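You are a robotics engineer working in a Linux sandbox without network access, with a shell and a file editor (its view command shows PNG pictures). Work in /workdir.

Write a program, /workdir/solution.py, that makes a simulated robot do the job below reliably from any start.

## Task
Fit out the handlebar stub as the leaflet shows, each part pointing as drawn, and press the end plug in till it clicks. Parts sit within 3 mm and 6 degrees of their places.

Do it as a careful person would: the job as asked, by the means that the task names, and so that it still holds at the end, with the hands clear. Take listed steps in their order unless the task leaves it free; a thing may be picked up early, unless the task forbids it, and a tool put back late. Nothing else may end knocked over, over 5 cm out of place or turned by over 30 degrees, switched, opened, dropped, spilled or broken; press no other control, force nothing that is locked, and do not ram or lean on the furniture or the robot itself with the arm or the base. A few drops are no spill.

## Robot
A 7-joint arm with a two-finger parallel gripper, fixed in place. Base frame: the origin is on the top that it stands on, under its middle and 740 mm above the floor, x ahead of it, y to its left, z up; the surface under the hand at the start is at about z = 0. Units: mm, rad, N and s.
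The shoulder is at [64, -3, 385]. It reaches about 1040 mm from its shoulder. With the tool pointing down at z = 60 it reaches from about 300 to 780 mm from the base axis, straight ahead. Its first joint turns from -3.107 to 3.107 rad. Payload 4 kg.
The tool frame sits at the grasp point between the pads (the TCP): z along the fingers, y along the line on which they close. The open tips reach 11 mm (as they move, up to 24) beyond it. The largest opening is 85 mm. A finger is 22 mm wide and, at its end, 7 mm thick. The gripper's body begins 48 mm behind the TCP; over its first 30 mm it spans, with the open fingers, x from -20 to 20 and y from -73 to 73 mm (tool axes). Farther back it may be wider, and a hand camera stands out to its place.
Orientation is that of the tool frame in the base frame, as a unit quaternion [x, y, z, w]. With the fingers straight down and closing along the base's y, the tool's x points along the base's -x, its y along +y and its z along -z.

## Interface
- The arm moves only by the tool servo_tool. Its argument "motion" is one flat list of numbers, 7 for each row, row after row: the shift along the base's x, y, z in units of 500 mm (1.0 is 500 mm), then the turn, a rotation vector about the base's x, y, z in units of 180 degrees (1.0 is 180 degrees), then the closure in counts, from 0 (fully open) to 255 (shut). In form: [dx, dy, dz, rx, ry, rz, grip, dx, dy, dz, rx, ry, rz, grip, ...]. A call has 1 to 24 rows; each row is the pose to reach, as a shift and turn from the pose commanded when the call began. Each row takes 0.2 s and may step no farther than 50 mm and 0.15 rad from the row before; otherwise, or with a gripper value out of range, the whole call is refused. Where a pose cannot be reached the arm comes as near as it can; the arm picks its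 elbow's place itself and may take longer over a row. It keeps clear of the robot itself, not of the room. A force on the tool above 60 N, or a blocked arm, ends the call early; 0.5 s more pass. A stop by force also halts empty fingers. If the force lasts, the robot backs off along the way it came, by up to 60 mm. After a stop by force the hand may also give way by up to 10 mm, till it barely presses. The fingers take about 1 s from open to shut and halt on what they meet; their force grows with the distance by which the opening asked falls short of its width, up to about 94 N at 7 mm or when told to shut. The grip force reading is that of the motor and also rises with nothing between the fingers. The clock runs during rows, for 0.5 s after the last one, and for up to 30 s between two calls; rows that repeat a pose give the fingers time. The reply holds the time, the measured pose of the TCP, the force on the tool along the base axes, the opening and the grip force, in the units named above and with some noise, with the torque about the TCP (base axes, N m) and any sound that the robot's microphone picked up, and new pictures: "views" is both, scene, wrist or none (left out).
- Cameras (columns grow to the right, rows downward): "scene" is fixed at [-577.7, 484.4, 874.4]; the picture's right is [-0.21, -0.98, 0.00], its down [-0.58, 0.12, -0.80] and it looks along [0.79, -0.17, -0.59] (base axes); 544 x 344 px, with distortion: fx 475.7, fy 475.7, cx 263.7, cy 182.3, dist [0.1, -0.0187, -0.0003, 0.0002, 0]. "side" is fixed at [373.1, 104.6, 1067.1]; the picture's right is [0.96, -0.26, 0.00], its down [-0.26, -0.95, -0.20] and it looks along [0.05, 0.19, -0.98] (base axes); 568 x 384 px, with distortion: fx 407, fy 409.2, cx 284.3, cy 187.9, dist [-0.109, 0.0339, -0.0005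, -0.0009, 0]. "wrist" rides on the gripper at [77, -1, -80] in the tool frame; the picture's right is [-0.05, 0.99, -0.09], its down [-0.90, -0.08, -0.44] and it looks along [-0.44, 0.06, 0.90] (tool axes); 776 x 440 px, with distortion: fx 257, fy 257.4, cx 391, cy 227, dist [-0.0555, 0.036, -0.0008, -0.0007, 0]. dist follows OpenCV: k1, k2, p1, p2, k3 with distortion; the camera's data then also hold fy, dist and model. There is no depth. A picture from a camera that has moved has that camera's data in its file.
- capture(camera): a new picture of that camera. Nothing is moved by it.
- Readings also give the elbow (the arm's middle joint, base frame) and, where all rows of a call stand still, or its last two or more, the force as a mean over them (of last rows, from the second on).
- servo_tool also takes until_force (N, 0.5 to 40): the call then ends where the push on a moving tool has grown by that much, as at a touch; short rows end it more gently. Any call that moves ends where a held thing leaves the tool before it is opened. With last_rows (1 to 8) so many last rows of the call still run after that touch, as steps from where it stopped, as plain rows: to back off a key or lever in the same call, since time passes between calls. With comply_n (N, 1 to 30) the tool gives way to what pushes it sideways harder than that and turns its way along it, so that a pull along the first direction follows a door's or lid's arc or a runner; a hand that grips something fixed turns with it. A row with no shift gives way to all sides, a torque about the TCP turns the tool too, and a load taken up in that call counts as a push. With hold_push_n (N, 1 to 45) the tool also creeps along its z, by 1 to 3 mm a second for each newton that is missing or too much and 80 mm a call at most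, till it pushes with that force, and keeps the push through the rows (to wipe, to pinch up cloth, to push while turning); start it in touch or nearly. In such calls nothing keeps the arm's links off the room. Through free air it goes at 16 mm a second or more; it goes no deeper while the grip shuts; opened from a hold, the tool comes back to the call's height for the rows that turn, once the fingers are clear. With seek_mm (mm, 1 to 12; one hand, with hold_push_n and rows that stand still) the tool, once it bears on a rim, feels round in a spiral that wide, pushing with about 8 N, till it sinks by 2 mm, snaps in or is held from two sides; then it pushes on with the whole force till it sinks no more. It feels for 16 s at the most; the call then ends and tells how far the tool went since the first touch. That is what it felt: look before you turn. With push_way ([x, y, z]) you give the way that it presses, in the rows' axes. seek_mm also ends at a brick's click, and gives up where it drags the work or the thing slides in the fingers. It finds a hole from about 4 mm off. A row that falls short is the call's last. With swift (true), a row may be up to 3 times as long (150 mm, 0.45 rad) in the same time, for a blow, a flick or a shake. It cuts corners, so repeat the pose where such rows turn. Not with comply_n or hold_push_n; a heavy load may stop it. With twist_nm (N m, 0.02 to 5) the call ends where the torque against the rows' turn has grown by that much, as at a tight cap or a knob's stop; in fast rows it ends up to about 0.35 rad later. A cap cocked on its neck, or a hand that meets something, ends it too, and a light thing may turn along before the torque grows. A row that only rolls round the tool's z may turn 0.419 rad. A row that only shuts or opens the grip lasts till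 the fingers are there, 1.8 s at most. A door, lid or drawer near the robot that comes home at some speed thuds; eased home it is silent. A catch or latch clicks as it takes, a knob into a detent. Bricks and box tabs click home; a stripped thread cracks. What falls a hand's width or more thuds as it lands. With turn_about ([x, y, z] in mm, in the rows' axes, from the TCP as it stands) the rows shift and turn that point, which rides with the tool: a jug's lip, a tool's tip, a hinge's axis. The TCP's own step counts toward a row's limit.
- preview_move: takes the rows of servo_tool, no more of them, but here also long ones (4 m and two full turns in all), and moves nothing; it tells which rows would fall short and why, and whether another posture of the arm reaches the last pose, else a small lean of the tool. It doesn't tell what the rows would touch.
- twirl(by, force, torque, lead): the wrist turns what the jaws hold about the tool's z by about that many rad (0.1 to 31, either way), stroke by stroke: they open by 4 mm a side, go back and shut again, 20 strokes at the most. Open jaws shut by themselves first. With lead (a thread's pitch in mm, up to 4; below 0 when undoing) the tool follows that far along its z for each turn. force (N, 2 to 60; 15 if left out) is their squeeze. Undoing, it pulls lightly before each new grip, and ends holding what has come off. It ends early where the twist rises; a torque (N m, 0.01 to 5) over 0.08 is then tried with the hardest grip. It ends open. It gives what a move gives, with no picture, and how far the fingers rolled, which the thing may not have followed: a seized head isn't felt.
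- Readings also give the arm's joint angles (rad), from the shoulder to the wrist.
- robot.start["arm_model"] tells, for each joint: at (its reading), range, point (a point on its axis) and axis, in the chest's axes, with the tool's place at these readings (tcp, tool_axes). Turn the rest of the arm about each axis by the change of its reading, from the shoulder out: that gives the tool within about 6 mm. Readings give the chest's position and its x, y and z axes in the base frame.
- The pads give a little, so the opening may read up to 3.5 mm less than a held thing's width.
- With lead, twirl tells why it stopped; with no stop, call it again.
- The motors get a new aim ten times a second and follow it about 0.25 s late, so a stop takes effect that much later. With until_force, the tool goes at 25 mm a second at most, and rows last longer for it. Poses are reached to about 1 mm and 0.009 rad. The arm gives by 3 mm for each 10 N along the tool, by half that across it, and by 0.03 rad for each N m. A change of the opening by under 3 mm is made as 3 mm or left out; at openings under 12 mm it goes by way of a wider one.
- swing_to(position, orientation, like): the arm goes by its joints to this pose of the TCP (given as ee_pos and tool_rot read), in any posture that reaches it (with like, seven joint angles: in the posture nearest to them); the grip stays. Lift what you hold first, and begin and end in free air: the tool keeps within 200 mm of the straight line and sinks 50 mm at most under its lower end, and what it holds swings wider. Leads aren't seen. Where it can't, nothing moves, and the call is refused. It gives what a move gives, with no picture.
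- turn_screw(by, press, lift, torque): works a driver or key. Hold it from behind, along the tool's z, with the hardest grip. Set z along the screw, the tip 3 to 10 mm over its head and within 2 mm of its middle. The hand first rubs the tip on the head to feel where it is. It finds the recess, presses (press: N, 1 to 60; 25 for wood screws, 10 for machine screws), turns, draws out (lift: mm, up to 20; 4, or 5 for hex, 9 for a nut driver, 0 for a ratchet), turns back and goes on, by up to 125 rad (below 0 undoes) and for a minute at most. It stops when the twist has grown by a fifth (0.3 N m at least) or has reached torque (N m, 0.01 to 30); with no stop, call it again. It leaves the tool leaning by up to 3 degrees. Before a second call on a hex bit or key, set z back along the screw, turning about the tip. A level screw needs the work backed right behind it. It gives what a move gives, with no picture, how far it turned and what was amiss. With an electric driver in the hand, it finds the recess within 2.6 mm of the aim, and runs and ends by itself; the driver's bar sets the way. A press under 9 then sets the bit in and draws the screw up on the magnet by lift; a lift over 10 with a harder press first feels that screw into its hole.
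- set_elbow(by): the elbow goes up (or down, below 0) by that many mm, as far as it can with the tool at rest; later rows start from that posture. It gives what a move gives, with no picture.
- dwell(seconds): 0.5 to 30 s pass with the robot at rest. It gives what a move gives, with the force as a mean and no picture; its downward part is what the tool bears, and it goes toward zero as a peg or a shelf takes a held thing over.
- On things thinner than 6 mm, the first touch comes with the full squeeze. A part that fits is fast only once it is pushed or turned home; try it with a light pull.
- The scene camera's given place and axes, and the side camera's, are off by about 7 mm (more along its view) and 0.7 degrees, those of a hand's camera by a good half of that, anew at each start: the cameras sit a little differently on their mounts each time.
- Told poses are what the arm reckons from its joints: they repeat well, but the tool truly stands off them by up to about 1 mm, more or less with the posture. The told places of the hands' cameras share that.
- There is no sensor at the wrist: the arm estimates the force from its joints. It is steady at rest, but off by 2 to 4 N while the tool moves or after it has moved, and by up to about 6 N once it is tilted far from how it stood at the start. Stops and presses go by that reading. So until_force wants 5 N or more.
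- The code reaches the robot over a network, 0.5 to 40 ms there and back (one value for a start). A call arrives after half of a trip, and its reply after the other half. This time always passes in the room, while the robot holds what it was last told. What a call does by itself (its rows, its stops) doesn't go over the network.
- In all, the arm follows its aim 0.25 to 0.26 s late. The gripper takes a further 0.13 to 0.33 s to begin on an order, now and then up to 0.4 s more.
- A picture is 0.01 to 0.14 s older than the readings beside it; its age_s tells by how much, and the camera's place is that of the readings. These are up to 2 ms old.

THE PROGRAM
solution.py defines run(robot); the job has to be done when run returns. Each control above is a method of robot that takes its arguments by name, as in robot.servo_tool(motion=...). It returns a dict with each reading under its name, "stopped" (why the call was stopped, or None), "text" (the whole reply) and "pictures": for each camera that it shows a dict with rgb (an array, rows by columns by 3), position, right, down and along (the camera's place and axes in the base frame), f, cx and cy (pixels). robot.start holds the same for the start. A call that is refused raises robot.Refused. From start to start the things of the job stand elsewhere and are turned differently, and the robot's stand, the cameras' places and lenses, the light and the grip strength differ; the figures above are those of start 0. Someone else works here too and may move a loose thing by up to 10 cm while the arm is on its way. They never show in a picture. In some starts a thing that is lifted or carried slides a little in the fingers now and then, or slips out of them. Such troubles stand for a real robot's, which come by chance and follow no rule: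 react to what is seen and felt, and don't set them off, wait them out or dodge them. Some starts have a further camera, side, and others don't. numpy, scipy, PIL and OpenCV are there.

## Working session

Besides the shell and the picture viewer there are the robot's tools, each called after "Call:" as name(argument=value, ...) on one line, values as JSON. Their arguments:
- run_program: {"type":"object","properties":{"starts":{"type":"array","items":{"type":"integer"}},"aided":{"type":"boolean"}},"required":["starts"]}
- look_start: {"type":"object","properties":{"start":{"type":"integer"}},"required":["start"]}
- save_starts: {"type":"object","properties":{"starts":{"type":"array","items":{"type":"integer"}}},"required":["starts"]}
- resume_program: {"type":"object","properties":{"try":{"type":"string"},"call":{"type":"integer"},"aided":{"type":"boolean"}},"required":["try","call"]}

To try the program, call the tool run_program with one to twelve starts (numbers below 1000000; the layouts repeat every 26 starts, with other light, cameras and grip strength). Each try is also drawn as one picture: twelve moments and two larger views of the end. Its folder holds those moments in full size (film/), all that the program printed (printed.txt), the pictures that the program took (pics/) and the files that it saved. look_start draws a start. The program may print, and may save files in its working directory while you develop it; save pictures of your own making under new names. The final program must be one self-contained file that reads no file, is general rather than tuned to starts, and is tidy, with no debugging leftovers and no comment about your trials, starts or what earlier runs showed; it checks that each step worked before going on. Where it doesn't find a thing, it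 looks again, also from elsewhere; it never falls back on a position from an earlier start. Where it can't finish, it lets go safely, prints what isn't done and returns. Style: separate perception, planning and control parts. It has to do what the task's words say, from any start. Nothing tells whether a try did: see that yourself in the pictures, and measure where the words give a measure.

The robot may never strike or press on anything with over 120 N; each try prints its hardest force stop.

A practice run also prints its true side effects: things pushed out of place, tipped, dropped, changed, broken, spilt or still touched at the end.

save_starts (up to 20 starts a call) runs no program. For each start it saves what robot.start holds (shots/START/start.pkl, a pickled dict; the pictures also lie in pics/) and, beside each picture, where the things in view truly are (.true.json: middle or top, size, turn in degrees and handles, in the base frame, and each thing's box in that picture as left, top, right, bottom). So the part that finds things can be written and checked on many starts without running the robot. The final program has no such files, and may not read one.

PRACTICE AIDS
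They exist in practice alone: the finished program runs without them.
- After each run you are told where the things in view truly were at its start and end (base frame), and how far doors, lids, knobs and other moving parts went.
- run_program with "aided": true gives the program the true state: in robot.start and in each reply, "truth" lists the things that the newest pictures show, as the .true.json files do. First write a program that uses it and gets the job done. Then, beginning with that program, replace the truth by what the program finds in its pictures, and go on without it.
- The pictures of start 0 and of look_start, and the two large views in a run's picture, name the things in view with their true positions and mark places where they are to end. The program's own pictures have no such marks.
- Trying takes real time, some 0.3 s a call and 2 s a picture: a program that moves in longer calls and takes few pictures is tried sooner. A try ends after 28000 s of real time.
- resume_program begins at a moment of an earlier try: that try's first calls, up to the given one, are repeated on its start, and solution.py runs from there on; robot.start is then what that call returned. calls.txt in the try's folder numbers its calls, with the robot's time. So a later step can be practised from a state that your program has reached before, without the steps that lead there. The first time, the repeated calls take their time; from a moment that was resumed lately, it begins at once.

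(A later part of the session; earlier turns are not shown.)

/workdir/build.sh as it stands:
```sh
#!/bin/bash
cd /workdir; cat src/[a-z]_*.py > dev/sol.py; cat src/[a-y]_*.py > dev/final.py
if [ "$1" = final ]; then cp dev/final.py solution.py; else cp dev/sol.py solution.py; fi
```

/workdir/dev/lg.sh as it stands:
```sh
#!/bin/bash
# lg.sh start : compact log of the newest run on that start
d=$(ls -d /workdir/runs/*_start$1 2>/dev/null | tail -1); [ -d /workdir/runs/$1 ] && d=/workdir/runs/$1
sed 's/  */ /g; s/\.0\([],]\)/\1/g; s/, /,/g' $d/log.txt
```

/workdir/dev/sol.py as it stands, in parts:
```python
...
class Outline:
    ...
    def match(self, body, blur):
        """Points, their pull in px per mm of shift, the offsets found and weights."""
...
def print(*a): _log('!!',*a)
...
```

```bash
cd /workdir; dev/lg.sh 19 | awk '/PLAN/{f=1} f' | grep -v locate | head -75 | cut -c1-165
```

```text
PLAN rubber grip stub [[13,3,109] w7 lean 45 open 16 n2 c0.20 at [592,193,-5] tilt 0] [[13,3,109] w7 lean 45 open 16 n2 c1.30 at [484,262,114] tilt 0] 2.7s
 #27 73s swing -> [461.3,129.9,391] F [-0,-0,-1] w 85.2 0.0 
 #28 76s swing -> [514.7,146.5,422.7] F [-0,-1,-2] w 85.2 0.1 
 #29 80s swing -> [562.8,172.6,425.9] F [0,-1,-2] w 85.2 0.1 
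 #30 83s swing -> [601,206.9,400.9] F [1,-2,-2] w 85.2 0.1 
 #31 85s servo 3r [0,0,0] -> [600.4,206.3,400.9] F [1,-2,-3] w 16.0 0.1 
 #32 87s servo 4r [0,0,-87.8] -> [600.2,206,312.6] F [0,-1,-3] w 16.0 0.0 
 #33 87s servo 1r [0,0,0] -> [600.3,206.5,313.4] F [0,-1,-3] w 16.0 0.1 PIC 
 follow top rubber grip d [-0.2,-0.6,-0] rot [0,0,-0] sup 0.80>0.85 | err [-0.7,-0.9,0.3] yaw 0.0 tilt 0/0
 #34 89s servo 5r [-0.2,-0.6,-100] -> [600.6,205.6,213.6] F [1,-2,-3] w 16.0 0.0 
 #35 90s servo 1r [0,0,0] -> [600.4,205.7,213.4] F [1,-2,-3] w 16.0 0.1 PIC 
 follow top rubber grip d [0.2,-0,-0.2] rot [0,0,-0] sup 0.84>0.87 | err [-0.5,-0.9,0.1] yaw 0.0 tilt 0/0
 #36 94s servo 16r [0.2,-0,-60.2] 10 -> [600.4,205.5,152.8] F [0,-1,-3] w 16.0 0.0 
 #37 95s servo 1r [0,0,0] -> [600.4,205.7,153] F [0,-1,-3] w 16.0 0.1 PIC 
 follow top rubber grip d [0.2,-0.1,0.1] rot [-0,0,-0] sup 0.80>0.85 | err [-0.3,-0.9,0.2] yaw 0.0 tilt 0/0
 #38 98s servo 10r [0.2,-0.1,-39.9] 10 -> [600.9,205.7,113.1] F [2,-2,-2] w 16.0 0.1 
 #39 98s servo 1r [0,0,0] -> [600.8,205.7,113.3] F [2,-2,-2] w 16.0 0.1 PIC 
 follow top rubber grip d [0,0,0.1] rot [-0,0,-0] sup 0.69>0.70 | err [-0.3,-0.9,0.3] yaw 0.0 tilt 0/0
 #40 101s servo 3r [0,0,0] -> [601.7,205.7,115.3] F [2,-1,1] w 4.0 80.5 
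 #41 101s servo 1r [0,0,0] -> [601.7,205.7,115.3] F [2,-1,1] w 4.0 80.1 PIC 
 follow hand rubber grip d [-0.2,-1,-0.2] rot [-0,0.8,0] sup 0.42>0.76 | err [-0.2,-0.6,0.6] yaw 0.0 tilt 1/0
 #42 103s servo 20r [1,-0.1,287.9] -> [601,206.6,173.2] F [1,-1,-2] w 0.0 56.7 stopped in row 5: the held thing left the tool; the commanded pose is now the measured
!! it slipped out of the fingers
 forget rubber grip
 #43 105s servo 3r [0,0,0] -> [600.9,206.6,173] F [0,-2,-3] w 16.0 0.1 
 #44 108s servo 16r [-0.1,0,227.9] -> [600.6,206.9,401.3] F [1,-3,-2] w 16.0 0.0 
 #45 110s servo 3r [0,0,0] -> [600.7,207,401.3] F [1,-3,-2] w 85.2 0.0 
 #46 113s swing -> [559,199,381.5] F [0,-1,-2] w 85.2 0.0 
 #47 115s swing -> [528.5,222.1,324.5] F [-0,0,1] w 85.2 0.0 
 #48 116s servo 1r [0,0,0] -> [528.6,222.2,324.8] F [-0,0,1] w 85.2 0.1 PIC 
 #49 119s swing -> [576.4,240,325.9] F [-1,0,1] w 85.2 0.1 
 #50 122s swing -> [621.7,256.8,324.5] F [-0,1,1] w 85.2 0.0 
 #51 122s servo 1r [0,0,0] -> [621.6,256.7,324.8] F [-0,1,1] w 85.2 0.1 PIC 
 #52 125s swing -> [640,210.3,326.3] F [1,0,0] w 85.2 0.1 
 #53 128s swing -> [655.9,163.3,324.2] F [-1,-0,1] w 85.2 0.1 
 #54 129s servo 1r [0,0,0] -> [655.8,163.4,324.2] F [-1,-0,1] w 85.2 0.1 PIC 
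 #55 132s swing -> [610.2,146.9,326.2] F [0,1,1] w 85.2 0.0 
 #56 135s swing -> [562.5,129.3,325.4] F [-1,-1,-1] w 85.2 0.0 
 #57 136s servo 1r [0,0,0] -> [562.5,129.4,325.1] F [-1,-1,-1] w 85.2 0.0 PIC 
PLAN rubber grip stub [((0,0,82),0,0,0) open 51 n2 c0.00 at [593,193,-5] tilt 0] [((0,0,82),0,0,0) open 42 n2 c0.30 at [484,262,75] tilt 0] 1.5s
 #58 142s swing -> [575,151.6,346.5] F [-0,-1,1] w 85.2 0.1 
 #59 146s swing -> [584.4,172.4,363.7] F [0,-0,-1] w 85.2 0.0 
 #60 149s swing -> [592.8,192.9,378] F [0,-2,0] w 85.2 0.1 
 #61 150s servo 3r [0,0,0] -> [592.7,192.9,378] F [0,-2,0] w 50.4 0.1 
 #62 152s servo 4r [0,0,-87.8] -> [592.5,192.8,290] F [2,0,0] w 50.4 0.1 
 #63 152s servo 1r [0,0,0] -> [592.4,192.9,290.5] F [2,0,0] w 50.4 0.1 PIC 
 follow top rubber grip d [-0.2,0.1,-0] rot [-0,0,0] sup 0.81>0.82 | err [-0.7,0.1,0.3] yaw 0.0 tilt 0/0
 #64 154s servo 5r [-0.2,0.1,-100] -> [592.2,192.9,189.4] F [1,0,-1] w 50.4 0.1 
 #65 155s servo 1r [0,0,0] -> [592.2,193.1,190.3] F [1,0,-1] w 50.4 0.0 PIC 
 follow top rubber grip d [0,-0.1,-0] rot [-0,0,0] sup 0.85>0.85 | err [-0.6,0,0.3] yaw 0.0 tilt 0/0
 #66 159s servo 16r [0,-0.1,-60] 10 -> [592.3,192.9,130.3] F [-1,-0,-1] w 50.4 0.1 
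 #67 160s servo 1r [0,0,0] -> [592.4,192.9,130.8] F [-1,-0,-1] w 50.4 0.2 PIC 
 follow top rubber grip d [-0.1,0,-0] rot [0,0,0] sup 0.74>0.74 | err [-0.7,0,0.2] yaw 0.0 tilt 0/0
 #68 163s servo 11r [-0.1,0,-40] 10 -> [592.1,192.9,89.9] F [-1,-0,1] w 50.4 0.1 
 #69 164s servo 1r [0,0,0] -> [592.3,192.9,90.3] F [-1,-0,1] w 50.4 0.0 PIC 
 follow top rubber grip d [0.2,-0.1,-0.2] rot [-0,0,0] sup 0.74>0.80 | err [-0.5,-0.1,0] yaw 0.0 tilt 0/0
 #70 166s servo 3r [0,0,0] -> [591.9,192.4,90] F [-1,-0,0] w 30.4 0.7 stopped in row 3: the held thing left the tool; the commanded pose is now the measured one 
 #71 167s servo 3r [0,0,0] -> [591.9,192.5,90.3] F [-2,-0,1] w 28.3 0.9 
 #72 168s servo 3r [0,0,0] -> [592.2,192.4,90.5] F [-1,-0,1] w 24.4 4.3 
 #73 173s servo 20r [0.3,0,288] -> [592.1,192.5,378.3] F [-1,0,-1] w 24.4 4.1 
 #74 176s swing -> [483.9,261.5,378.6] F [1,1,-1] w 24.4 4.2 
 #75 178s servo 4r [0,0,-35] -> [484,261.6,343.4] F [1,0,0] w 24.4 4.1 
 #76 178s servo 1r [0,0,0] -> [483.8,261.5,343.2] F [1,0,0] w 24.4 3.9 PIC 
 follow hand rubber grip d [-0,0,-0] rot [0,0,0] sup 0.63>0.64 | err [-0.7,-0.4,-0.2] yaw 0.0 tilt 0/0
 tube [0,0.03,-0]
 #77 180s servo 3r [-0.6,0,-29.8] -> [483.7,261.7,313.6] F [1,1,0] w 24.4 4.9 
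 #78 181s servo 1r [0,0,0] -> [483.8,261.5,313.8] F [1,1,0] w 24.4 4.3 PIC 
 follow hand rubber grip d [-0,-0,-0] rot [0,0,0] sup 0.65>0.66 | err [-0.7,-0.4,0.4] yaw 0.0 tilt 0/0
 tube [0,0,0]
 #79 182s servo 1r [0.1,-0,-1] -> [483.6,261.5,312.3] F [1,2,0] w 24.4 3.9 
 rim 308.4 end [483.7,261.9,171]
 #80 184s servo 7r [0,0,-5] 9 -> [483.7,261.7,308.9] F [1,2,4] w 24.1 3.9 
 #81 186s servo 8r [0,0,-2.5] -> [483.6,261.6,305.3] F [0,-0,3] w 24.4 4.2 
 #82 188s servo 8r [0,0,-2.5] -> [483.6,261.4,302.9] F [-0,0,0] w 24.4 4.1 
 #83 190s servo 8r [0,0,-2.5] -> [484.2,262.2,300.4] F [-0,1,3] w 24.4 4.6 
```

```bash
cd /workdir; ./build.sh; cat dev/sm.py
```

```text
"""sm.py run... : one-paragraph summary per try"""
import sys,re,glob,os
for r in sys.argv[1:]:
  for d in (sorted(glob.glob(f'/workdir/runs/*_start{r}'))[-1:] if r.isdigit() else sorted(glob.glob(f'/workdir/runs/{r}*'),key=lambda d:int(d.split('start')[1]))):
    out=[]; last={}
    for l in open(d+'/log.txt'):
        l=l.strip()
        if l.startswith('PLAN'):
            m=re.match(r'PLAN (?:\w+ )?(\w+) (stub|SHIFT|DRAG) \[(?:\(\(.*?\), (-?\d+))?',l); out.append((m[1]+{'SHIFT':'>','DRAG':' DRAG ','stub':':'}[m[2]]+(m[3] or 'tip')) if m else 'NOPLAN')
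        elif l.startswith('!!'): out.append('!'+' '.join(l[3:].split(': ')[-1].split()[:3]).replace('it ',''))
        elif l.startswith('MB'): out.append(l)
        elif l.startswith('STRAI'): out.append('STRAIGHTEN')
        elif 'REFUSED' in l: out.append('REF')
        elif l.startswith('locate') and 'None' in l: out.append('none')
        elif l.startswith('#'):
            for k in('thud','snap'):
                if k in l: out.append(k)
            if re.search(r'3r \[0.0, 0.0, 0.0\] \d+ 4 ',l.replace('-0.0','0.0')): out.append('seek')
        elif l.startswith('follow stub'):
            m=re.search(r'stub (?:\w+ )?(\w+) +(LOST)? d.*off (\S+) (\S+) merit (\S+)(.*yaw (\S+))?',l); last[m[1]]=f"{m[3]}/{m[4]}"+(f"({m[7]})" if m[7] and m[7]!='0.0' else '')+f"/{m[5]}"+(m[2] or '')
    print(os.path.basename(d),', '.join(out[:60]),'|',' '.join(f'{k} {v}' for k,v in last.items()))
```

Call:
run_program(starts=[18,19,23,24], aided=true)

```text
start 18: the program ran to its end; ended at 1726 s after 675 calls; force stops 0; side effects: none; picture: runs/050_start18/film.png
truly, at the start (base frame, mm): gear shifter middle [429.0, 142.0, -3.0], turned 25.0 degrees; brake lever middle [662.0, 149.0, 42.0], turned 164.0 degrees; brass bell middle [537.0, 269.0, 10.0], turned 21.0 degrees; lock ring middle [704.0, 386.0, -4.0], turned 11.0 degrees; rubber grip middle [342.0, 249.0, 37.0], turned 107.0 degrees; lock ring middle [338.0, 328.0, -4.0], turned -78.0 degrees; blue bar end middle [800.0, 218.0, 2.0], turned -53.0 degrees; end plug middle [296.0, 67.0, 2.0], turned 56.0 degrees; brass thumb nut middle [169.0, 229.0, 103.0], turned 2.0 degrees; clamping flange middle [169.0, 229.0, 89.0], turned 2.0 degrees; felt wheel middle [169.0, 229.0, 76.0],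 turned 2.0 degrees
truly, at the end (base frame, mm): gear shifter middle [431.0, 247.0, 19.0], turned 2.0 degrees; brake lever middle [479.0, 249.0, 77.0], turned 2.0 degrees; brass bell middle [459.0, 235.0, 60.0], turned 2.0 degrees; lock ring middle [459.0, 248.0, 160.0], turned -17.0 degrees; rubber grip middle [459.0, 248.0, 109.0], turned -90.0 degrees; lock ring middle [459.0, 248.0, 58.0], turned 15.0 degrees; blue bar end middle [503.0, 250.0, 176.0], turned 2.0 degrees; end plug middle [459.0, 248.0, 188.0], turned 58.0 degrees; brass thumb nut middle [169.0, 229.0, 103.0], turned 2.0 degrees; clamping flange middle [169.0, 229.0, 89.0], turned 2.0 degrees; felt wheel middle [169.0, 229.0, 76.0], turned 2.0 degrees; worn wheel middle [169.0, 229.0, 57.0], turned 2.0 degrees; handlebar leaflet middle [612.0, 550.0, 115.0], turned 7.0 degrees

start 19: the program ran to its end; ended at 1473 s after 598 calls; force stops 0; side effects: none; picture: runs/050_start19/film.png
truly, at the start (base frame, mm): gear shifter middle [438.0, 400.0, 2.0], turned 114.0 degrees; brake lever middle [481.0, 175.0, 50.0], turned 28.0 degrees; brass bell middle [684.0, 324.0, 16.0], turned 137.0 degrees; lock ring middle [555.0, 349.0, 0.0], turned 23.0 degrees; rubber grip middle [593.0, 193.0, 45.0], turned 165.0 degrees; lock ring middle [521.0, 108.0, 0.0], turned -130.0 degrees; blue bar end middle [327.0, 268.0, 7.0], turned -134.0 degrees; end plug middle [660.0, 201.0, 7.0], turned -128.0 degrees; brass thumb nut middle [196.0, 236.0, 106.0], turned 3.0 degrees; clamping flange middle [196.0, 236.0, 93.0], turned 3.0 degrees; felt wheel middle [196.0, 236.0, 79.0], turned 3.0 degrees; worn wheel middle [196.0, 236.0, 61.0], turned 3.0 degrees; handlebar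 leaflet middle [564.0, 570.0, 121.0], turned 2.0 degrees; arbor shaft middle [196.0, 236.0, 58.0], turned 3.0 degrees
truly, at the end (base frame, mm): gear shifter middle [455.0, 261.0, 26.0], turned 1.0 degrees; brake lever middle [507.0, 262.0, 89.0], turned 2.0 degrees; brass bell middle [486.0, 248.0, 71.0], turned 3.0 degrees; lock ring middle [485.0, 262.0, 68.0], turned -2.0 degrees; rubber grip middle [485.0, 262.0, 125.0], turned -170.0 degrees; lock ring middle [485.0, 262.0, 181.0], turned 103.0 degrees; blue bar end middle [533.0, 264.0, 198.0], turned 2.0 degrees; end plug middle [485.0, 262.0, 211.0], turned -21.0 degrees; brass thumb nut middle [196.0, 236.0, 106.0], turned 3.0 degrees; clamping flange middle [196.0, 236.0, 93.0], turned 3.0 degrees; felt wheel middle [196.0, 236.0, 79.0], turned 3.0 degrees; worn wheel middle [196.0, 236.0, 61.0], turned 3.0 degrees; arbor shaft middle [196.0, 236.0, 58.0], turned 3.0 degrees; handlebar leaflet middle [563.0, 584.0, 121.0], turned -1.0 degrees

start 23: the program ran to its end; ended at 1890 s after 686 calls; force stops 0; side effects: stub grip on the floor; picture: runs/050_start23/film.png
truly, at the start (base frame, mm): gear shifter middle [636.0, 398.0, 5.0], turned -4.0 degrees; brake lever middle [514.0, 174.0, 51.0], turned -85.0 degrees; brass bell middle [463.0, 462.0, 18.0], turned -55.0 degrees; lock ring middle [382.0, 396.0, 3.0], turned -177.0 degrees; rubber grip middle [298.0, 393.0, 46.0], turned 113.0 degrees; lock ring middle [313.0, 188.0, 3.0], turned 150.0 degrees; blue bar end middle [599.0, 248.0, 10.0], turned -102.0 degrees; end plug middle [488.0, 294.0, 10.0], turned 139.0 degrees; brass thumb nut middle [141.0, 263.0, 103.0], turned 2.0 degrees; clamping flange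 middle [141.0, 263.0, 90.0], turned 2.0 degrees; felt wheel middle [141.0, 263.0, 78.0], turned 2.0 degrees; worn wheel middle [141.0, 263.0, 61.0], turned 2.0 degrees; arbor shaft middle [141.0, 263.0, 58.0], turned 2.0 degrees
truly, at the end (base frame, mm): gear shifter middle [402.0, 282.0, 28.0], turned 3.0 degrees; brake lever middle [452.0, 284.0, 88.0], turned 2.0 degrees; brass bell middle [431.0, 270.0, 71.0], turned 3.0 degrees; lock ring middle [430.0, 284.0, 69.0], turned -69.0 degrees; rubber grip middle [218.0, 591.0, -726.0], turned -159.0 degrees; lock ring middle [313.0, 188.0, 3.0], turned 150.0 degrees; blue bar end middle [599.0, 248.0, 10.0], turned -102.0 degrees; end plug middle [488.0, 294.0, 10.0], turned 139.0 degrees

start 24: the program ran to its end; ended at 1030 s after 432 calls; force stops 0; side effects: none; picture: runs/050_start24/film.png
truly, at the start (base frame, mm): gear shifter middle [640.0, 256.0, 3.0], turned 123.0 degrees; brake lever middle [354.0, 311.0, 52.0], turned 141.0 degrees; brass bell middle [762.0, 280.0, 17.0], turned -48.0 degrees; lock ring middle [568.0, 283.0, 1.0], turned 11.0 degrees; rubber grip middle [636.0, 192.0, 47.0], turned 0.0 degrees; lock ring middle [741.0, 183.0, 1.0], turned -127.0 degrees; blue bar end middle [446.0, 329.0, 9.0], turned -107.0 degrees; end plug middle [415.0, 225.0, 8.0], turned -45.0 degrees; brass thumb nut middle [219.0, 216.0, 100.0], turned -4.0 degrees; clamping flange middle [219.0, 216.0, 88.0], turned -4.0 degrees; felt wheel middle [219.0, 216.0, 75.0], turned -4.0 degrees
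truly, at the end (base frame, mm): gear shifter middle [479.0, 209.0, 27.0], turned -3.0 degrees; brake lever middle [532.0, 207.0, 91.0], turned -2.0 degrees; brass bell middle [508.0, 194.0, 73.0], turned -5.0 degrees; lock ring middle [509.0, 208.0, 183.0], turned -38.0 degrees; rubber grip middle [509.0, 208.0, 127.0], turned -143.0 degrees; lock ring middle [509.0, 208.0, 70.0], turned 63.0 degrees; blue bar end middle [558.0, 205.0, 201.0], turned -4.0 degrees; end plug middle [510.0, 208.0, 213.0], turned -169.0 degrees; brass thumb nut middle [219.0, 216.0, 100.0], turned -4.0 degrees; clamping flange middle [219.0, 216.0, 88.0], turned -4.0 degrees; felt wheel middle [219.0, 216.0, 75.0], turned -4.0 degrees; worn wheel middle [219.0, 216.0, 58.0], turned -4.0 degrees; handlebar leaflet middle [592.0, 500.0, 121.0], turned -4.0 degrees
```

```bash
cd /workdir; python dev/sm.py 050_; dev/lg.sh 23 | grep -n 'PLAN\|!!\|thud\|set_down\|locate' | tail -40 | cut -c1-220
```

```text
050_start18 shifter:20, thud, !slipped out, grip DRAG 0, shifter>tip, shifter:25, !things aren't where, shifter:25, lever:-10, !slipped out, lever>tip, lever:-10, bell>15, bell:30, ring:45, grip:tip, !slid in, ring:-5, end:15, thud, !slipped out, end:0, thud, !slipped out, end:0, plug:5, snap, !All parts are, MB 547 cpu 259 | shifter 0.1/0.9(0.7)/0.56 lever 0.1/0.7(0.5)/0.46 bell 0.0/0.5(0.3)/0.37 ring 0.3/0.0/0.42 grip 0.0/0.0/0.73 end 0.8/0.5(0.3)/0.62 plug 0.9/0.0/0.72
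050_start19 shifter DRAG 0, shifter:25, thud, !slipped out, NOPLAN, shifter DRAG 0, shifter:25, lever:20, !slid in, bell DRAG 5, bell:45, !slipped out, bell:45, !slid in, ring:45, thud, !slipped out, ring:45, !things aren't where, ring:45, grip:tip, !slid in, plug DRAG 5, ring:0, end:0, plug:5, snap, !All parts are, MB 543 cpu 189 | shifter 0.1/-1.7(0.3)/0.56 lever 0.1/-1.8(-0.7)/0.52 bell 0.0/0.1(0.2)/0.26 ring 0.1/0.0/0.44 grip 0.0/-0.0/0.69 end 0.8/-1.0(0.1)/0.63 plug 0.8/0.0/0.75
050_start23 shifter:25, lever:-10, bell DRAG tip, bell>0, !slipped out, bell DRAG 0, bell:45, ring:45, grip:tip, !slipped out, grip>tip, thud, !slipped out, thud, thud, none, none, none, none, none, none, none, none, !wasn't found., none, none, none, none, none, none, none, !wasn't found., none, none, none, none, none, none, none, !wasn't found., !too many tries, !the rubber grip, MB 691 cpu 350 | shifter -0.0/1.6(0.8)/0.61 lever 0.1/0.0(0.2)/0.70 bell 0.1/1.2(0.4)/0.55 ring 0.1/-0.0/0.62
050_start24 shifter>-5, !things aren't where, shifter DRAG 0, shifter:25, lever:-10, bell>-10, bell:45, ring:45, grip:tip, !slid in, ring:0, end:0, seek, plug:0, snap, !All parts are, MB 484 cpu 124 | shifter 0.1/0.7(0.1)/0.55 lever 0.1/0.6(-0.9)/0.51 bell 0.1/-1.2(0.3)/0.55 ring 0.1/0.0/0.61 grip 0.0/-0.0/0.64 end 1.1/0.1(0.5)/0.56 plug 2.1/-0.0/0.78
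211: locate bell [505.4,415.9,-3.2] yaw -57.1 up [0,0,1] 0.56 0.7s | err [-1,-1.4,-1.3] yaw -0.1 tilt 0/0
212:PLAN bell DRAG [((0,0,6),0,75,0) open 48 n2 c0.00 at [505,416,-3] tilt 0] [((0,0,6),0,75,0) open 48 n2 c0.10 at [511,415,-3] tilt 0] 6.6s
238:PLAN bell stub [((0,0,6),45,105,0) open 48 n2 c0.90 at [511,415,-3] tilt 0] [((0,0,6),45,105,0) open 39 n2 c0.20 at [429,283,49] tilt 0] 2.1s
287:PLAN lock ring stub [((0,0,5),45,0,0) open 50 n2 c0.90 at [381,396,-3] tilt 0] [((0,0,5),45,0,0) open 41 n2 c0.20 at [429,283,61] tilt 0] 9.5s
338:PLAN rubber grip stub [[10,-7,104] w6 lean 45 open 15 n2 c0.20 at [297,393,-3] tilt 0] [[10,-7,104] w6 lean 45 open 15 n2 c1.30 at [429,283,115] tilt 0] 2.7s
359:!! Step 5,rubber grip: it slipped out of the fingers.
393: locate rubber grip [424.1,394.9,13.1] yaw -176.2 up [1,0,-0.01] 0.79 1.4s | err [-0.2,-0.7,-1.3] yaw 0.0 tilt 91/90
394:PLAN rubber grip SHIFT [[4,-0,50] w31 lean 21 open 49 n2 c0.28 at [424,395,13] tilt 91] [[4,-0,50] w31 lean -69 open 49 n2 c0.00 at [567,43,-3] tilt 0] 2.3s
414: set_down [[4,-0,50] w31 lean -69 open 49 n2 c0.00 at [567,43,-3] tilt 0]
423: #319 795s servo 9r [0.1,0,-178.3] -> [567.3,60.9,204.7] F [-5,-1,0] w 24.4 0.1 thud,thud stopped in row 7: the held thing left the tool; the commanded pose is now the measured one 
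424:!! Step 5,rubber grip: it slipped out of the fingers.
425: #320 796s servo 3r [0,0,0] -> [567.4,61,204.8] F [-4,-1,1] w 24.4 0.1 thud,thud,thud,thud 
426: #321 797s servo 3r [0,0,0] -> [567.4,61,204.8] F [-4,-1,1] w 18.4 0.1 thud 
463: locate rubber grip None None 8.1s 
480: locate rubber grip None None 11.3s 
497: locate rubber grip None None 10.8s 
514: locate rubber grip None None 12.3s 
531: locate rubber grip None None 10.9s 
548: locate rubber grip None None 10.0s 
565: locate rubber grip None None 9.0s 
582: locate rubber grip None None 10.3s 
583:!! Step 5,rubber grip: it wasn't found.
600: locate rubber grip None None 12.0s 
617: locate rubber grip None None 11.2s 
633: locate rubber grip None None 9.3s 
650: locate rubber grip None None 10.4s 
667: locate rubber grip None None 10.7s 
684: locate rubber grip None None 9.4s 
701: locate rubber grip None None 9.4s 
702:!! Step 5,rubber grip: it wasn't found.
719: locate rubber grip None None 11.4s 
736: locate rubber grip None None 12.2s 
752: locate rubber grip None None 8.5s 
769: locate rubber grip None None 10.5s 
786: locate rubber grip None None 10.2s 
803: locate rubber grip None None 9.2s 
820: locate rubber grip None None 9.6s 
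821:!! Step 5,rubber grip: it wasn't found.
822:!! Stopped: too many tries failed.
823:!! Not done: the rubber grip isn't fitted; the lock ring isn't fitted; the bar end isn't fitted; the end plug isn't fitted.
```

```bash
cd /workdir; dev/lg.sh 23 | sed -n '350,362p;394,428p' | cut -c1-190
```

```text
 #263 658s servo 1r [0,0,0] -> [284.2,399.9,151.7] F [-2,-1,2] w 15.6 0.0 PIC 
 follow top rubber grip d [-0.2,0,0.4] rot [0,0,0] sup 0.75>0.83 | err [-0.1,-0.4,-0.1] yaw 0.0 tilt 0/0
 #264 661s servo 10r [-0.2,0,-39.6] 10 -> [284.2,399.4,111.7] F [-2,-1,1] w 15.6 0.0 
 #265 662s servo 1r [0,0,0] -> [284.2,399.2,111.9] F [-1,-1,1] w 15.6 0.1 PIC 
 follow top rubber grip d [-0,0,0.1] rot [0,-0,-0] sup 0.62>0.63 | err [-0.1,-0.3,0] yaw 0.0 tilt 0/0
 #266 664s servo 3r [0,0,0] -> [284.1,399.6,112.4] F [-2,0,2] w 4.8 52.0 
 #267 665s servo 1r [0,0,0] -> [284.1,399.6,112.4] F [-2,1,3] w 4.8 51.4 PIC 
 follow hand rubber grip d [-1.3,-2.2,0.2] rot [0.6,-0.8,-0.6] sup 0.19>0.75 | err [0,0.5,-0.1] yaw 0.0 tilt 1/1
 #268 668s servo 19r [-0.1,0,277.9] -> [283.9,399.8,240.7] F [-2,-1,-2] w 0.0 43.7 stopped in row 9: the held thing left the tool; the commanded pose is now the measured one 
!! Step 5,rubber grip: it slipped out of the fingers.
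 forget rubber grip
 #269 670s servo 3r [0,0,0] -> [284,399.9,240.8] F [-2,-1,-2] w 16.0 0.1 
 #270 672s servo 10r [0.1,0.1,149.1] -> [284.4,399.5,390.2] F [-1,0,-1] w 16.0 0.0 
PLAN rubber grip SHIFT [[4,-0,50] w31 lean 21 open 49 n2 c0.28 at [424,395,13] tilt 91] [[4,-0,50] w31 lean -69 open 49 n2 c0.00 at [567,43,-3] tilt 0] 2.3s
 #297 742s swing -> [330.4,332.1,333.7] F [-2,-0,1] w 85.2 0.0 
 #298 745s swing -> [342.2,343.7,340.3] F [-1,0,-1] w 85.2 0.0 
 #299 748s swing -> [353.8,358.3,340.6] F [-2,-1,-0] w 85.2 0.1 
 #300 751s swing -> [362.5,375,330.6] F [-2,0,1] w 85.2 0.1 
 #301 754s swing -> [369.2,393.3,308.8] F [-2,1,-0] w 85.2 0.1 
 #302 756s servo 3r [0,0,0] -> [369.1,393.2,308.7] F [-1,1,0] w 49.2 0.1 
 #303 757s servo 5r [0,0,-78.4] -> [369.3,392.9,230] F [-2,-0,1] w 49.2 0.1 
 #304 758s servo 1r [0,0,0] -> [369,393.1,230.2] F [-2,-1,1] w 49.2 0.1 PIC 
 follow lying rubber grip d [0.3,0.2,-0] rot [-0,0,-0] sup 0.76>0.78 | err [0.1,-0.5,-1.3] yaw 0.0 tilt 91/90
 #305 760s servo 5r [0.3,0.2,-100] -> [369.3,393.2,130.3] F [-4,0,0] w 49.2 0.0 
 #306 761s servo 1r [0,0,0] -> [369.4,393,130] F [-3,-0,0] w 49.2 0.1 PIC 
 follow lying rubber grip d [0.5,-0.1,-0.7] rot [-0,1.2,-0.1] sup 0.69>0.81 | err [0.6,-0.5,-1.1] yaw 0.0 tilt 89/90
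 #307 765s servo 17r [0.9,-0,-59.6] 10 -> [370.3,392.9,70.5] F [-3,0,0] w 49.2 0.2 
 #308 766s servo 1r [0,0,0] -> [370.4,392.9,70.9] F [-3,-0,0] w 49.2 0.0 PIC 
 follow lying rubber grip d [-0.1,0.1,0.5] rot [-0,0,-0.1] sup 0.70>0.81 | err [0.4,-0.3,-0.5] yaw 0.0 tilt 89/90
 #309 768s servo 10r [-0.1,0.2,-39.5] 10 -> [370,393.3,30.9] F [-2,0,0] w 49.2 0.2 
 #310 769s servo 1r [0,0,0] -> [370.4,393.4,31.2] F [-2,1,-0] w 49.2 0.0 PIC 
 follow lying rubber grip d [-0.1,-0.1,0.6] rot [0,-0.1,-0] sup 0.65>0.77 | err [0.3,-0.4,-0] yaw 0.0 tilt 89/90
 #311 772s servo 3r [0,0,0] -> [370.4,393.5,31.4] F [-2,1,1] w 26.4 9.3 
 set_down [[4,-0,50] w31 lean -69 open 49 n2 c0.00 at [567,43,-3] tilt 0]
 #312 776s servo 20r [0.3,0,278.9] -> [371,393.4,310.3] F [-2,0,-1] w 26.4 9.0 
 #313 779s swing -> [433.9,332.6,340.9] F [-1,-0,-1] w 26.4 9.2 
 #314 782s swing -> [487.8,263.5,379] F [-4,-0,-0] w 26.4 9.4 
 #315 785s swing -> [528,191.2,400] F [-2,-0,-2] w 26.4 9.6 
 #316 788s swing -> [554.6,122.6,379.8] F [-2,-0,-1] w 26.4 9.4 
 #317 792s swing -> [567.2,60.6,329.4] F [-3,-0,-0] w 26.4 9.1 
 #318 792s servo 1r [0,0,0] -> [567.2,60.9,329.6] F [-4,-0,-0] w 26.4 9.2 PIC 
 follow hand rubber grip d [0,0.1,0.1] rot [-0,-0.1,-0] sup 0.60>0.65 | err [0.1,0.4,-0.5] yaw 0.0 tilt 0/179
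 #319 795s servo 9r [0.1,0,-178.3] -> [567.3,60.9,204.7] F [-5,-1,0] w 24.4 0.1 thud,thud stopped in row 7: the held thing left the tool; the commanded pose is now the measured one 
!! Step 5,rubber grip: it slipped out of the fingers.
 #320 796s servo 3r [0,0,0] -> [567.4,61,204.8] F [-4,-1,1] w 24.4 0.1 thud,thud,thud,thud 
 #321 797s servo 3r [0,0,0] -> [567.4,61,204.8] F [-4,-1,1] w 18.4 0.1 thud 
 #322 798s servo 3r [0,0,0] -> [567.4,61,204.8] F [-4,-1,1] w 13.2 0.2 
 forget rubber grip
```

```bash
cd /workdir; cat > dev/slips.py <<'E'
"""list for all full runs: each grasp (closing) and what followed: slip time after the grasp / after lift start, height"""
import glob,re,sys,os
for d in sorted(glob.glob('/workdir/runs/0*')):
    n=int(os.path.basename(d)[:3])
    if not (n in (14,15,16,17,18,19,20,21,22,23,40) or n>=50): continue
    if not os.path.exists(d+'/log.txt'): continue
    held=None; name=None; out=[]; lifts=0
    for l in open(d+'/log.txt'):
        m=re.match(r'PLAN (?:\w+ )?(\w+) (stub|SHIFT|DRAG)',l)
        if m: name=m[1]+' '+m[2]
        m=re.search(r'#(\d+) (\d+)s (\w+).*-> \[(.*?), (.*?), (.*?)\] F .* w (\S+) (\S+)',l)
        if not m: continue
        t,z,w,f=int(m[2]),float(m[6]),float(m[7]),float(m[8])
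        if held is None and f>1.5 and w>1: held=(t,z,f,int(m[1])); lifts+=1
        elif held and (f<0.5 or w<1):
            if 'left the tool' in l: out.append(f"{name} dt{t-held[0]} dz{z-held[1]:.0f} F{held[2]:.0f} {m[3]}+{int(m[1])-held[3]}")
            held=None
    print(os.path.basename(d),lifts,'; '.join(out))
E
python dev/slips.py
```

```text
014_start1 6 
014_start4 11 
014_start7 3 
014_start9 4 
015_start0 2 
015_start1 3 lever stub dt4 dz229 F28 servo+1
015_start2 4 lever stub dt11 dz306 F56 swing+3
015_start3 1 
016_start0 4 bell stub dt1 dz112 F80 servo+1
016_start1 8 lever stub dt2 dz62 F29 servo+1; bell stub dt2 dz116 F29 servo+1
016_start2 8 
016_start3 7 shifter SHIFT dt22 dz171 F47 servo+7
017_start0 14 shifter stub dt18 dz264 F90 swing+5; shifter SHIFT dt6 dz265 F89 swing+2; shifter SHIFT dt12 dz275 F65 swing+4; ring stub dt2 dz92 F71 servo+1
017_start1 9 end stub dt10 dz282 F22 swing+3
017_start5 11 shifter stub dt4 dz196 F35 servo+1; shifter SHIFT dt2 dz118 F28 servo+1; bell stub dt4 dz280 F28 swing+2
017_start7 9 
020_start10 19 
020_start11 6 None dt26 dz266 F18 swing+7
020_start8 23 
020_start9 28 
021_start10 10 None dt12 dz195 F50 servo+4; None dt8 dz275 F3 swing+2
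021_start11 12 None dt2 dz65 F18 servo+1; None dt2 dz69 F18 servo+1
021_start12 20 grip stub dt4 dz273 F8 servo+1; grip SHIFT dt29 dz173 F13 servo+11; ring stub dt3 dz160 F46 servo+1; plug SHIFT dt3 dz195 F45 servo+1
021_start13 22 None dt3 dz120 F53 servo+1; grip stub dt67 dz279 F7 swing+36; grip stub dt4 dz220 F7 servo+1
022_start14 11 
022_start15 9 
022_start16 18 grip stub dt2 dz46 F24 servo+1; end stub dt4 dz222 F47 servo+1; end SHIFT dt1 dz69 F48 servo+1
022_start17 14 grip stub dt1 dz67 F6 servo+1; grip stub dt6 dz259 F6 swing+2
023_start18 15 shifter stub dt18 dz307 F29 swing+5
023_start19 14 ring stub dt4 dz251 F54 servo+1
023_start20 9 
023_start21 11 
040_start22 8 
040_start23 5 lever stub dt3 dz135 F41 servo+1; lever stub dt5 dz279 F35 swing+2
040_start24 25 
040_start25 9 
050_start18 16 shifter stub dt11 dz312 F29 swing+3; lever stub dt2 dz115 F25 servo+1; end stub dt6 dz273 F22 swing+2; end stub dt10 dz271 F25 swing+3
050_start19 15 shifter stub dt12 dz315 F60 swing+4; bell stub dt1 dz56 F51 servo+1; ring stub dt8 dz304 F50 swing+2
050_start23 9 bell SHIFT dt1 dz65 F31 servo+1; grip stub dt4 dz128 F52 servo+2; grip SHIFT dt23 dz173 F9 servo+8
050_start24 10 
```

```bash
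cd /workdir; cat > dev/falls.py <<'E'
"""how far fallen parts travelled, by height of the fall"""
import glob,re,os,numpy as np
rows=[]
for d in sorted(glob.glob('/workdir/runs/0*')):
    if not os.path.exists(d+'/log.txt'): continue
    held=None; name=None; pend=None
    for l in open(d+'/log.txt'):
        m=re.match(r'PLAN (?:\w+ )?(\w+) (stub|SHIFT|DRAG|top|\[)',l)
        if m: name=m[1]
        m=re.search(r'locate (?:\w+ )?(\w+) (None|\[(.*?), (.*?),)',l)
        if m and pend:
            if m[2]!='None': rows.append((m[1],pend[2],np.hypot(float(m[3])-pend[0],float(m[4])-pend[1]),os.path.basename(d))); pend=None
            else: name=m[1]
        m=re.search(r'#(\d+) (\d+)s (\w+).*-> \[(.*?), (.*?), (.*?)\] F .* w (\S+) (\S+)',l)
        if not m: continue
        x,y,z,w,f=map(float,m.groups()[3:])
        if held is None and f>1.5 and w>1: held=z
        elif held and (f<0.5 or w<1):
            if 'left the tool' in l: pend=(x,y,z-held)
            held=None
    if pend: rows.append((str(name),pend[2],-1,os.path.basename(d)))
for k in sorted({r[0] for r in rows}):
    print(k,' '.join(f"{r[1]:.0f}>{r[2]:.0f}"+(f"({r[3]})" if r[2]<0 else '') for r in sorted(rows,key=lambda r:r[1]) if r[0]==k))
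E
python dev/falls.py
```

```text
None 112>-1(016_start0)
bell 56>2 65>2 65>4 116>46 120>75 280>268
end 69>8 69>70 222>51 269>336 271>67 273>88 282>88 288>274
grip -30>129 5>35 31>121 32>54 38>66 52>3 58>16 60>-1(039_start18) 66>10 67>2 69>305 73>11 79>1 85>5 91>109 108>1 118>1 128>140 134>3 140>17 142>59 156>222 168>22 171>3 173>-1(050_start23) 173>85 197>-1(049_start19) 200>0 202>-1(037_start8) 208>308 220>2 223>-1(048_start18) 225>-1(042_start24) 237>1 238>-1(049_start24) 247>28 247>110 252>-1(048_start19) 257>84 257>320 258>158 258>1 258>269 259>139 260>4 261>5 265>3 265>270 267>-1(031_start10) 268>205 269>294 271>295 273>81 274>-1(036_start19) 275>240 275>41 276>-1(031_start19) 276>7 279>274 284>117 289>97 305>87 352>172
lever 62>39 115>80 135>36 229>623 244>168 279>506 306>237
plug 195>115 266>57
ring -159>384 47>233 79>164 92>12 106>283 160>10 251>46 269>233 274>219 275>166 277>192 277>4 287>31 304>61 362>346
shifter 118>69 171>38 195>133 196>76 264>50 265>127 307>65 312>32 315>282
```

View /workdir/runs/050_start23/film.png

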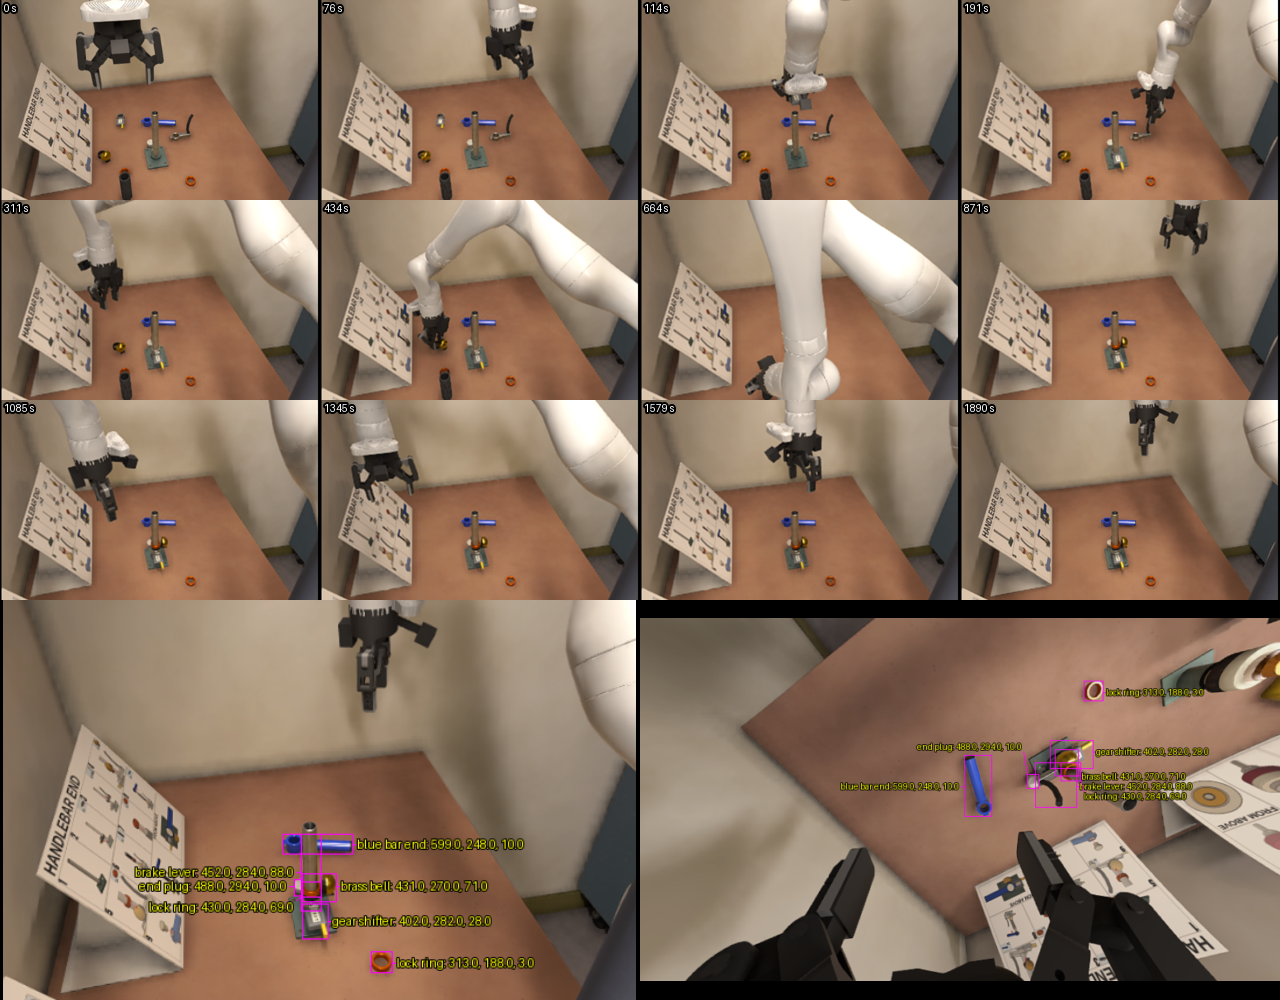

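```bash
cd /workdir; cat src/e_relief.py; sed -n '1,135p' src/a_geometry.py; grep -n "class Body" -A62 src/a_geometry.py
```

```text
class Relief:
    """A height map round the stub. Room is free where the bare top was seen through it."""

    PITCH, LAYER, SLOPE = 6, 10, 3

    def __init__(self, stub_foot):
        span = np.arange(-540, 541, self.PITCH)
        self.cells = lattice(span, span, np.arange(0, 300, self.LAYER)) + stub_foot
        self.places = self.cells[:, :, 0]
        self.free = np.zeros(self.cells.shape[:3], bool)
        self.nearby = np.linalg.norm(self.places - stub_foot, axis=2) < 430

    def carve(self, view, palette):
        bare = ndimage.binary_opening((palette.read(view)[1] > 0.5) & ~view.mask([]), iterations=2)
        patches = ndimage.label(bare)[0]
        bare &= np.bincount(patches.ravel())[patches] > 2500
        unknown = ~self.free[:, :, 0]
        self.free[unknown] |= sample(np.float32(bare), view.project(self.cells[unknown])) > 0.9

    def index(self, points):
        steps = np.rint((points[..., :2] - self.places[0, 0, :2]) / self.PITCH).astype(int)
        return tuple(np.moveaxis(np.clip(steps, 0, len(self.places) - 1), -1, 0))

    def depth_in(self, region):
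        return ndimage.distance_transform_edt(region, self.PITCH)

    @property
    def top(self):
        """Where the top is, with the small things that stand on it."""
        return self.depth_in(self.depth_in(~self.free[:, :, 0]) < 75) > 75

    def heights(self, bodies):
        """How high all but the given bodies may rise. Large things nearby slope away
        like the leaflet; farther off they may be walls."""
        clear = ndimage.minimum_filter1d(self.free, 5, origin=-2, mode="nearest")
        heights = np.where(clear.any(2), clear.argmax(2) * self.LAYER, 600.0) * ~self.free[:, :, 0]
        ramp = 12 + self.SLOPE * self.depth_in(~self.top)
        heights = np.where(~self.top & self.nearby, np.minimum(heights, ramp), heights)
        others = np.ones(heights.shape, bool)
        for body in bodies:
            others[self.index(body.skin)] = False
        heights[self.depth_in(others) < 13] = 0
        heights *= ndimage.binary_opening(heights > 0, np.ones((4, 4)))
        return np.where(heights > 0, heights + self.places[0, 0, 2], -np.inf)
"""Fits out the handlebar stub: shifter, brake lever, bell, lock ring, grip,
lock ring, bar end and end plug, each pointing as the leaflet draws it.

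Sections: geometry, models, perception, planning, control, the job.
Lengths are in mm and angles in rad, in the robot's base frame.
"""
from copy import copy
from dataclasses import dataclass, replace
from enum import Enum
from functools import cached_property, lru_cache
from itertools import cycle

import cv2
import numpy as np
from scipy import ndimage
from scipy.spatial.transform import Rotation

# =============================================================================
# Geometry
# =============================================================================

X, Y, Z = np.eye(3)
DEG = np.pi / 180


def unit(v):
    v = np.asarray(v, float)
    return v / np.maximum(np.linalg.norm(v, axis=-1, keepdims=True), 1e-12)


def wrap(angle):
    return (angle + np.pi) % (2 * np.pi) - np.pi


def turn(vector):
    """Rotation matrix of a rotation vector."""
    return cv2.Rodrigues(np.asarray(vector, float))[0]


def turn_vector(matrix):
    return Rotation.from_matrix(matrix).as_rotvec()


def turn_onto(a, b):
    """The shortest rotation that takes direction a to direction b."""
    axis = np.cross(a, b)
    angle = np.arctan2(np.linalg.norm(axis), np.dot(a, b))
    if np.linalg.norm(axis) < 1e-9:
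        axis = np.cross(a, X if abs(a[0]) < 0.7 else Y)
    return turn(unit(axis) * angle)


def angle_between(a, b):
    return np.arccos(np.clip(unit(a) @ unit(b), -1, 1))


def bearing(v):
    return np.arctan2(v[1], v[0])


def heading(angle):
    return np.array([np.cos(angle), np.sin(angle), 0.0])


def lattice(*axes):
    """All combinations of the given coordinates, as an array of points."""
    return np.stack(np.meshgrid(*axes, indexing="ij"), -1)


class Pose:
    """A rigid placement: rotation R and position p."""

    def __init__(self, R=None, p=(0, 0, 0)):
        self.R = np.eye(3) if R is None else np.asarray(R, float)
        self.p = np.asarray(p, float)

    def __matmul__(self, other):
        return Pose(self.R @ other.R, self.R @ other.p + self.p)

    def __call__(self, points):
        return np.asarray(points) @ self.R.T + self.p

    def local(self, points):
        return (np.asarray(points) - self.p) @ self.R

    def inverse(self):
        return Pose(self.R.T, -self.p @ self.R)

    def shifted(self, by):
        return Pose(self.R, self.p + by)

    def turned(self, rotation, about):
        return Pose(rotation @ self.R, rotation @ (self.p - about) + about)

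    def gap(self, other):
        """Shift and rotation vector that lead from this pose to the other."""
        return other.p - self.p, turn_vector(other.R @ self.R.T)

    def distance(self, other, lever):
        """How far apart the poses are, with a turn counted at the end of a lever."""
        return np.linalg.norm(self.gap(other), axis=1) @ (1, lever)

    def toward(self, other, share):
        shift, spin = self.gap(other)
        return Pose(turn(spin * share) @ self.R, self.p + shift * share)


class SkewPose(Pose):
    """A placement that also squashes."""

    def local(self, points):
        return (np.asarray(points) - self.p) @ np.linalg.inv(self.R).T


def slab_span(start, step, low, high):
    """Range of t in which start + t * step lies between low and high."""
    step = np.where(np.abs(step) < 1e-9, 1e-9, step)
    a, b = (low - start) / step, (high - start) / step
    return np.minimum(a, b), np.maximum(a, b)


def ball_span(start, step, radius):
    """Range of t in which start + t * step lies within radius of the origin."""
    a = np.maximum((step * step).sum(-1), 1e-12)
    middle = -(start * step).sum(-1) / a
    square = middle ** 2 - ((start * start).sum(-1) - radius ** 2) / a
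    half = np.sqrt(np.maximum(square, 0))
    return middle - half, middle + half


def ball_round(points):
    centre = (points.min(0) + points.max(0)) / 2
    return centre, np.linalg.norm(points - centre, axis=1).max()


409:class Body:
410-    """A shape at a place and in a size."""
411-
412-    shape: Shape
413-    pose: Pose
414-    scale: float = 1.0
415-
416-    def at(self, pose):
417-        return replace(self, pose=pose)
418-
419-    def point(self, own):
420-        return self.pose(np.asarray(own) * self.scale)
421-
422-    def own(self, points):
423-        return self.pose.local(points) / self.scale
424-
425-    def distance(self, points):
426-        return self.shape.distance(self.own(points)) * self.scale
427-
428-    def hides(self, points, eye):
429-        return self.shape.hides(self.own(points), self.own(eye), 0.8)
430-
431-    def distance_moved(self, other):
432-        return np.linalg.norm(self.corners - other.corners, axis=1).max()
433-
434-    @cached_property
435-    def skin(self):
436-        return self.point(self.shape.skin(4 if np.ptp(self.shape.corners) < 300 else 12))
437-
438-    @property
439-    def middle(self):
440-        return self.point(self.shape.middle)
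441-
442-    @property
443-    def corners(self):
444-        return self.point(self.shape.corners)
445-
446-    @property
447-    def axis(self):
448-        return self.pose.R[:, 2]
```

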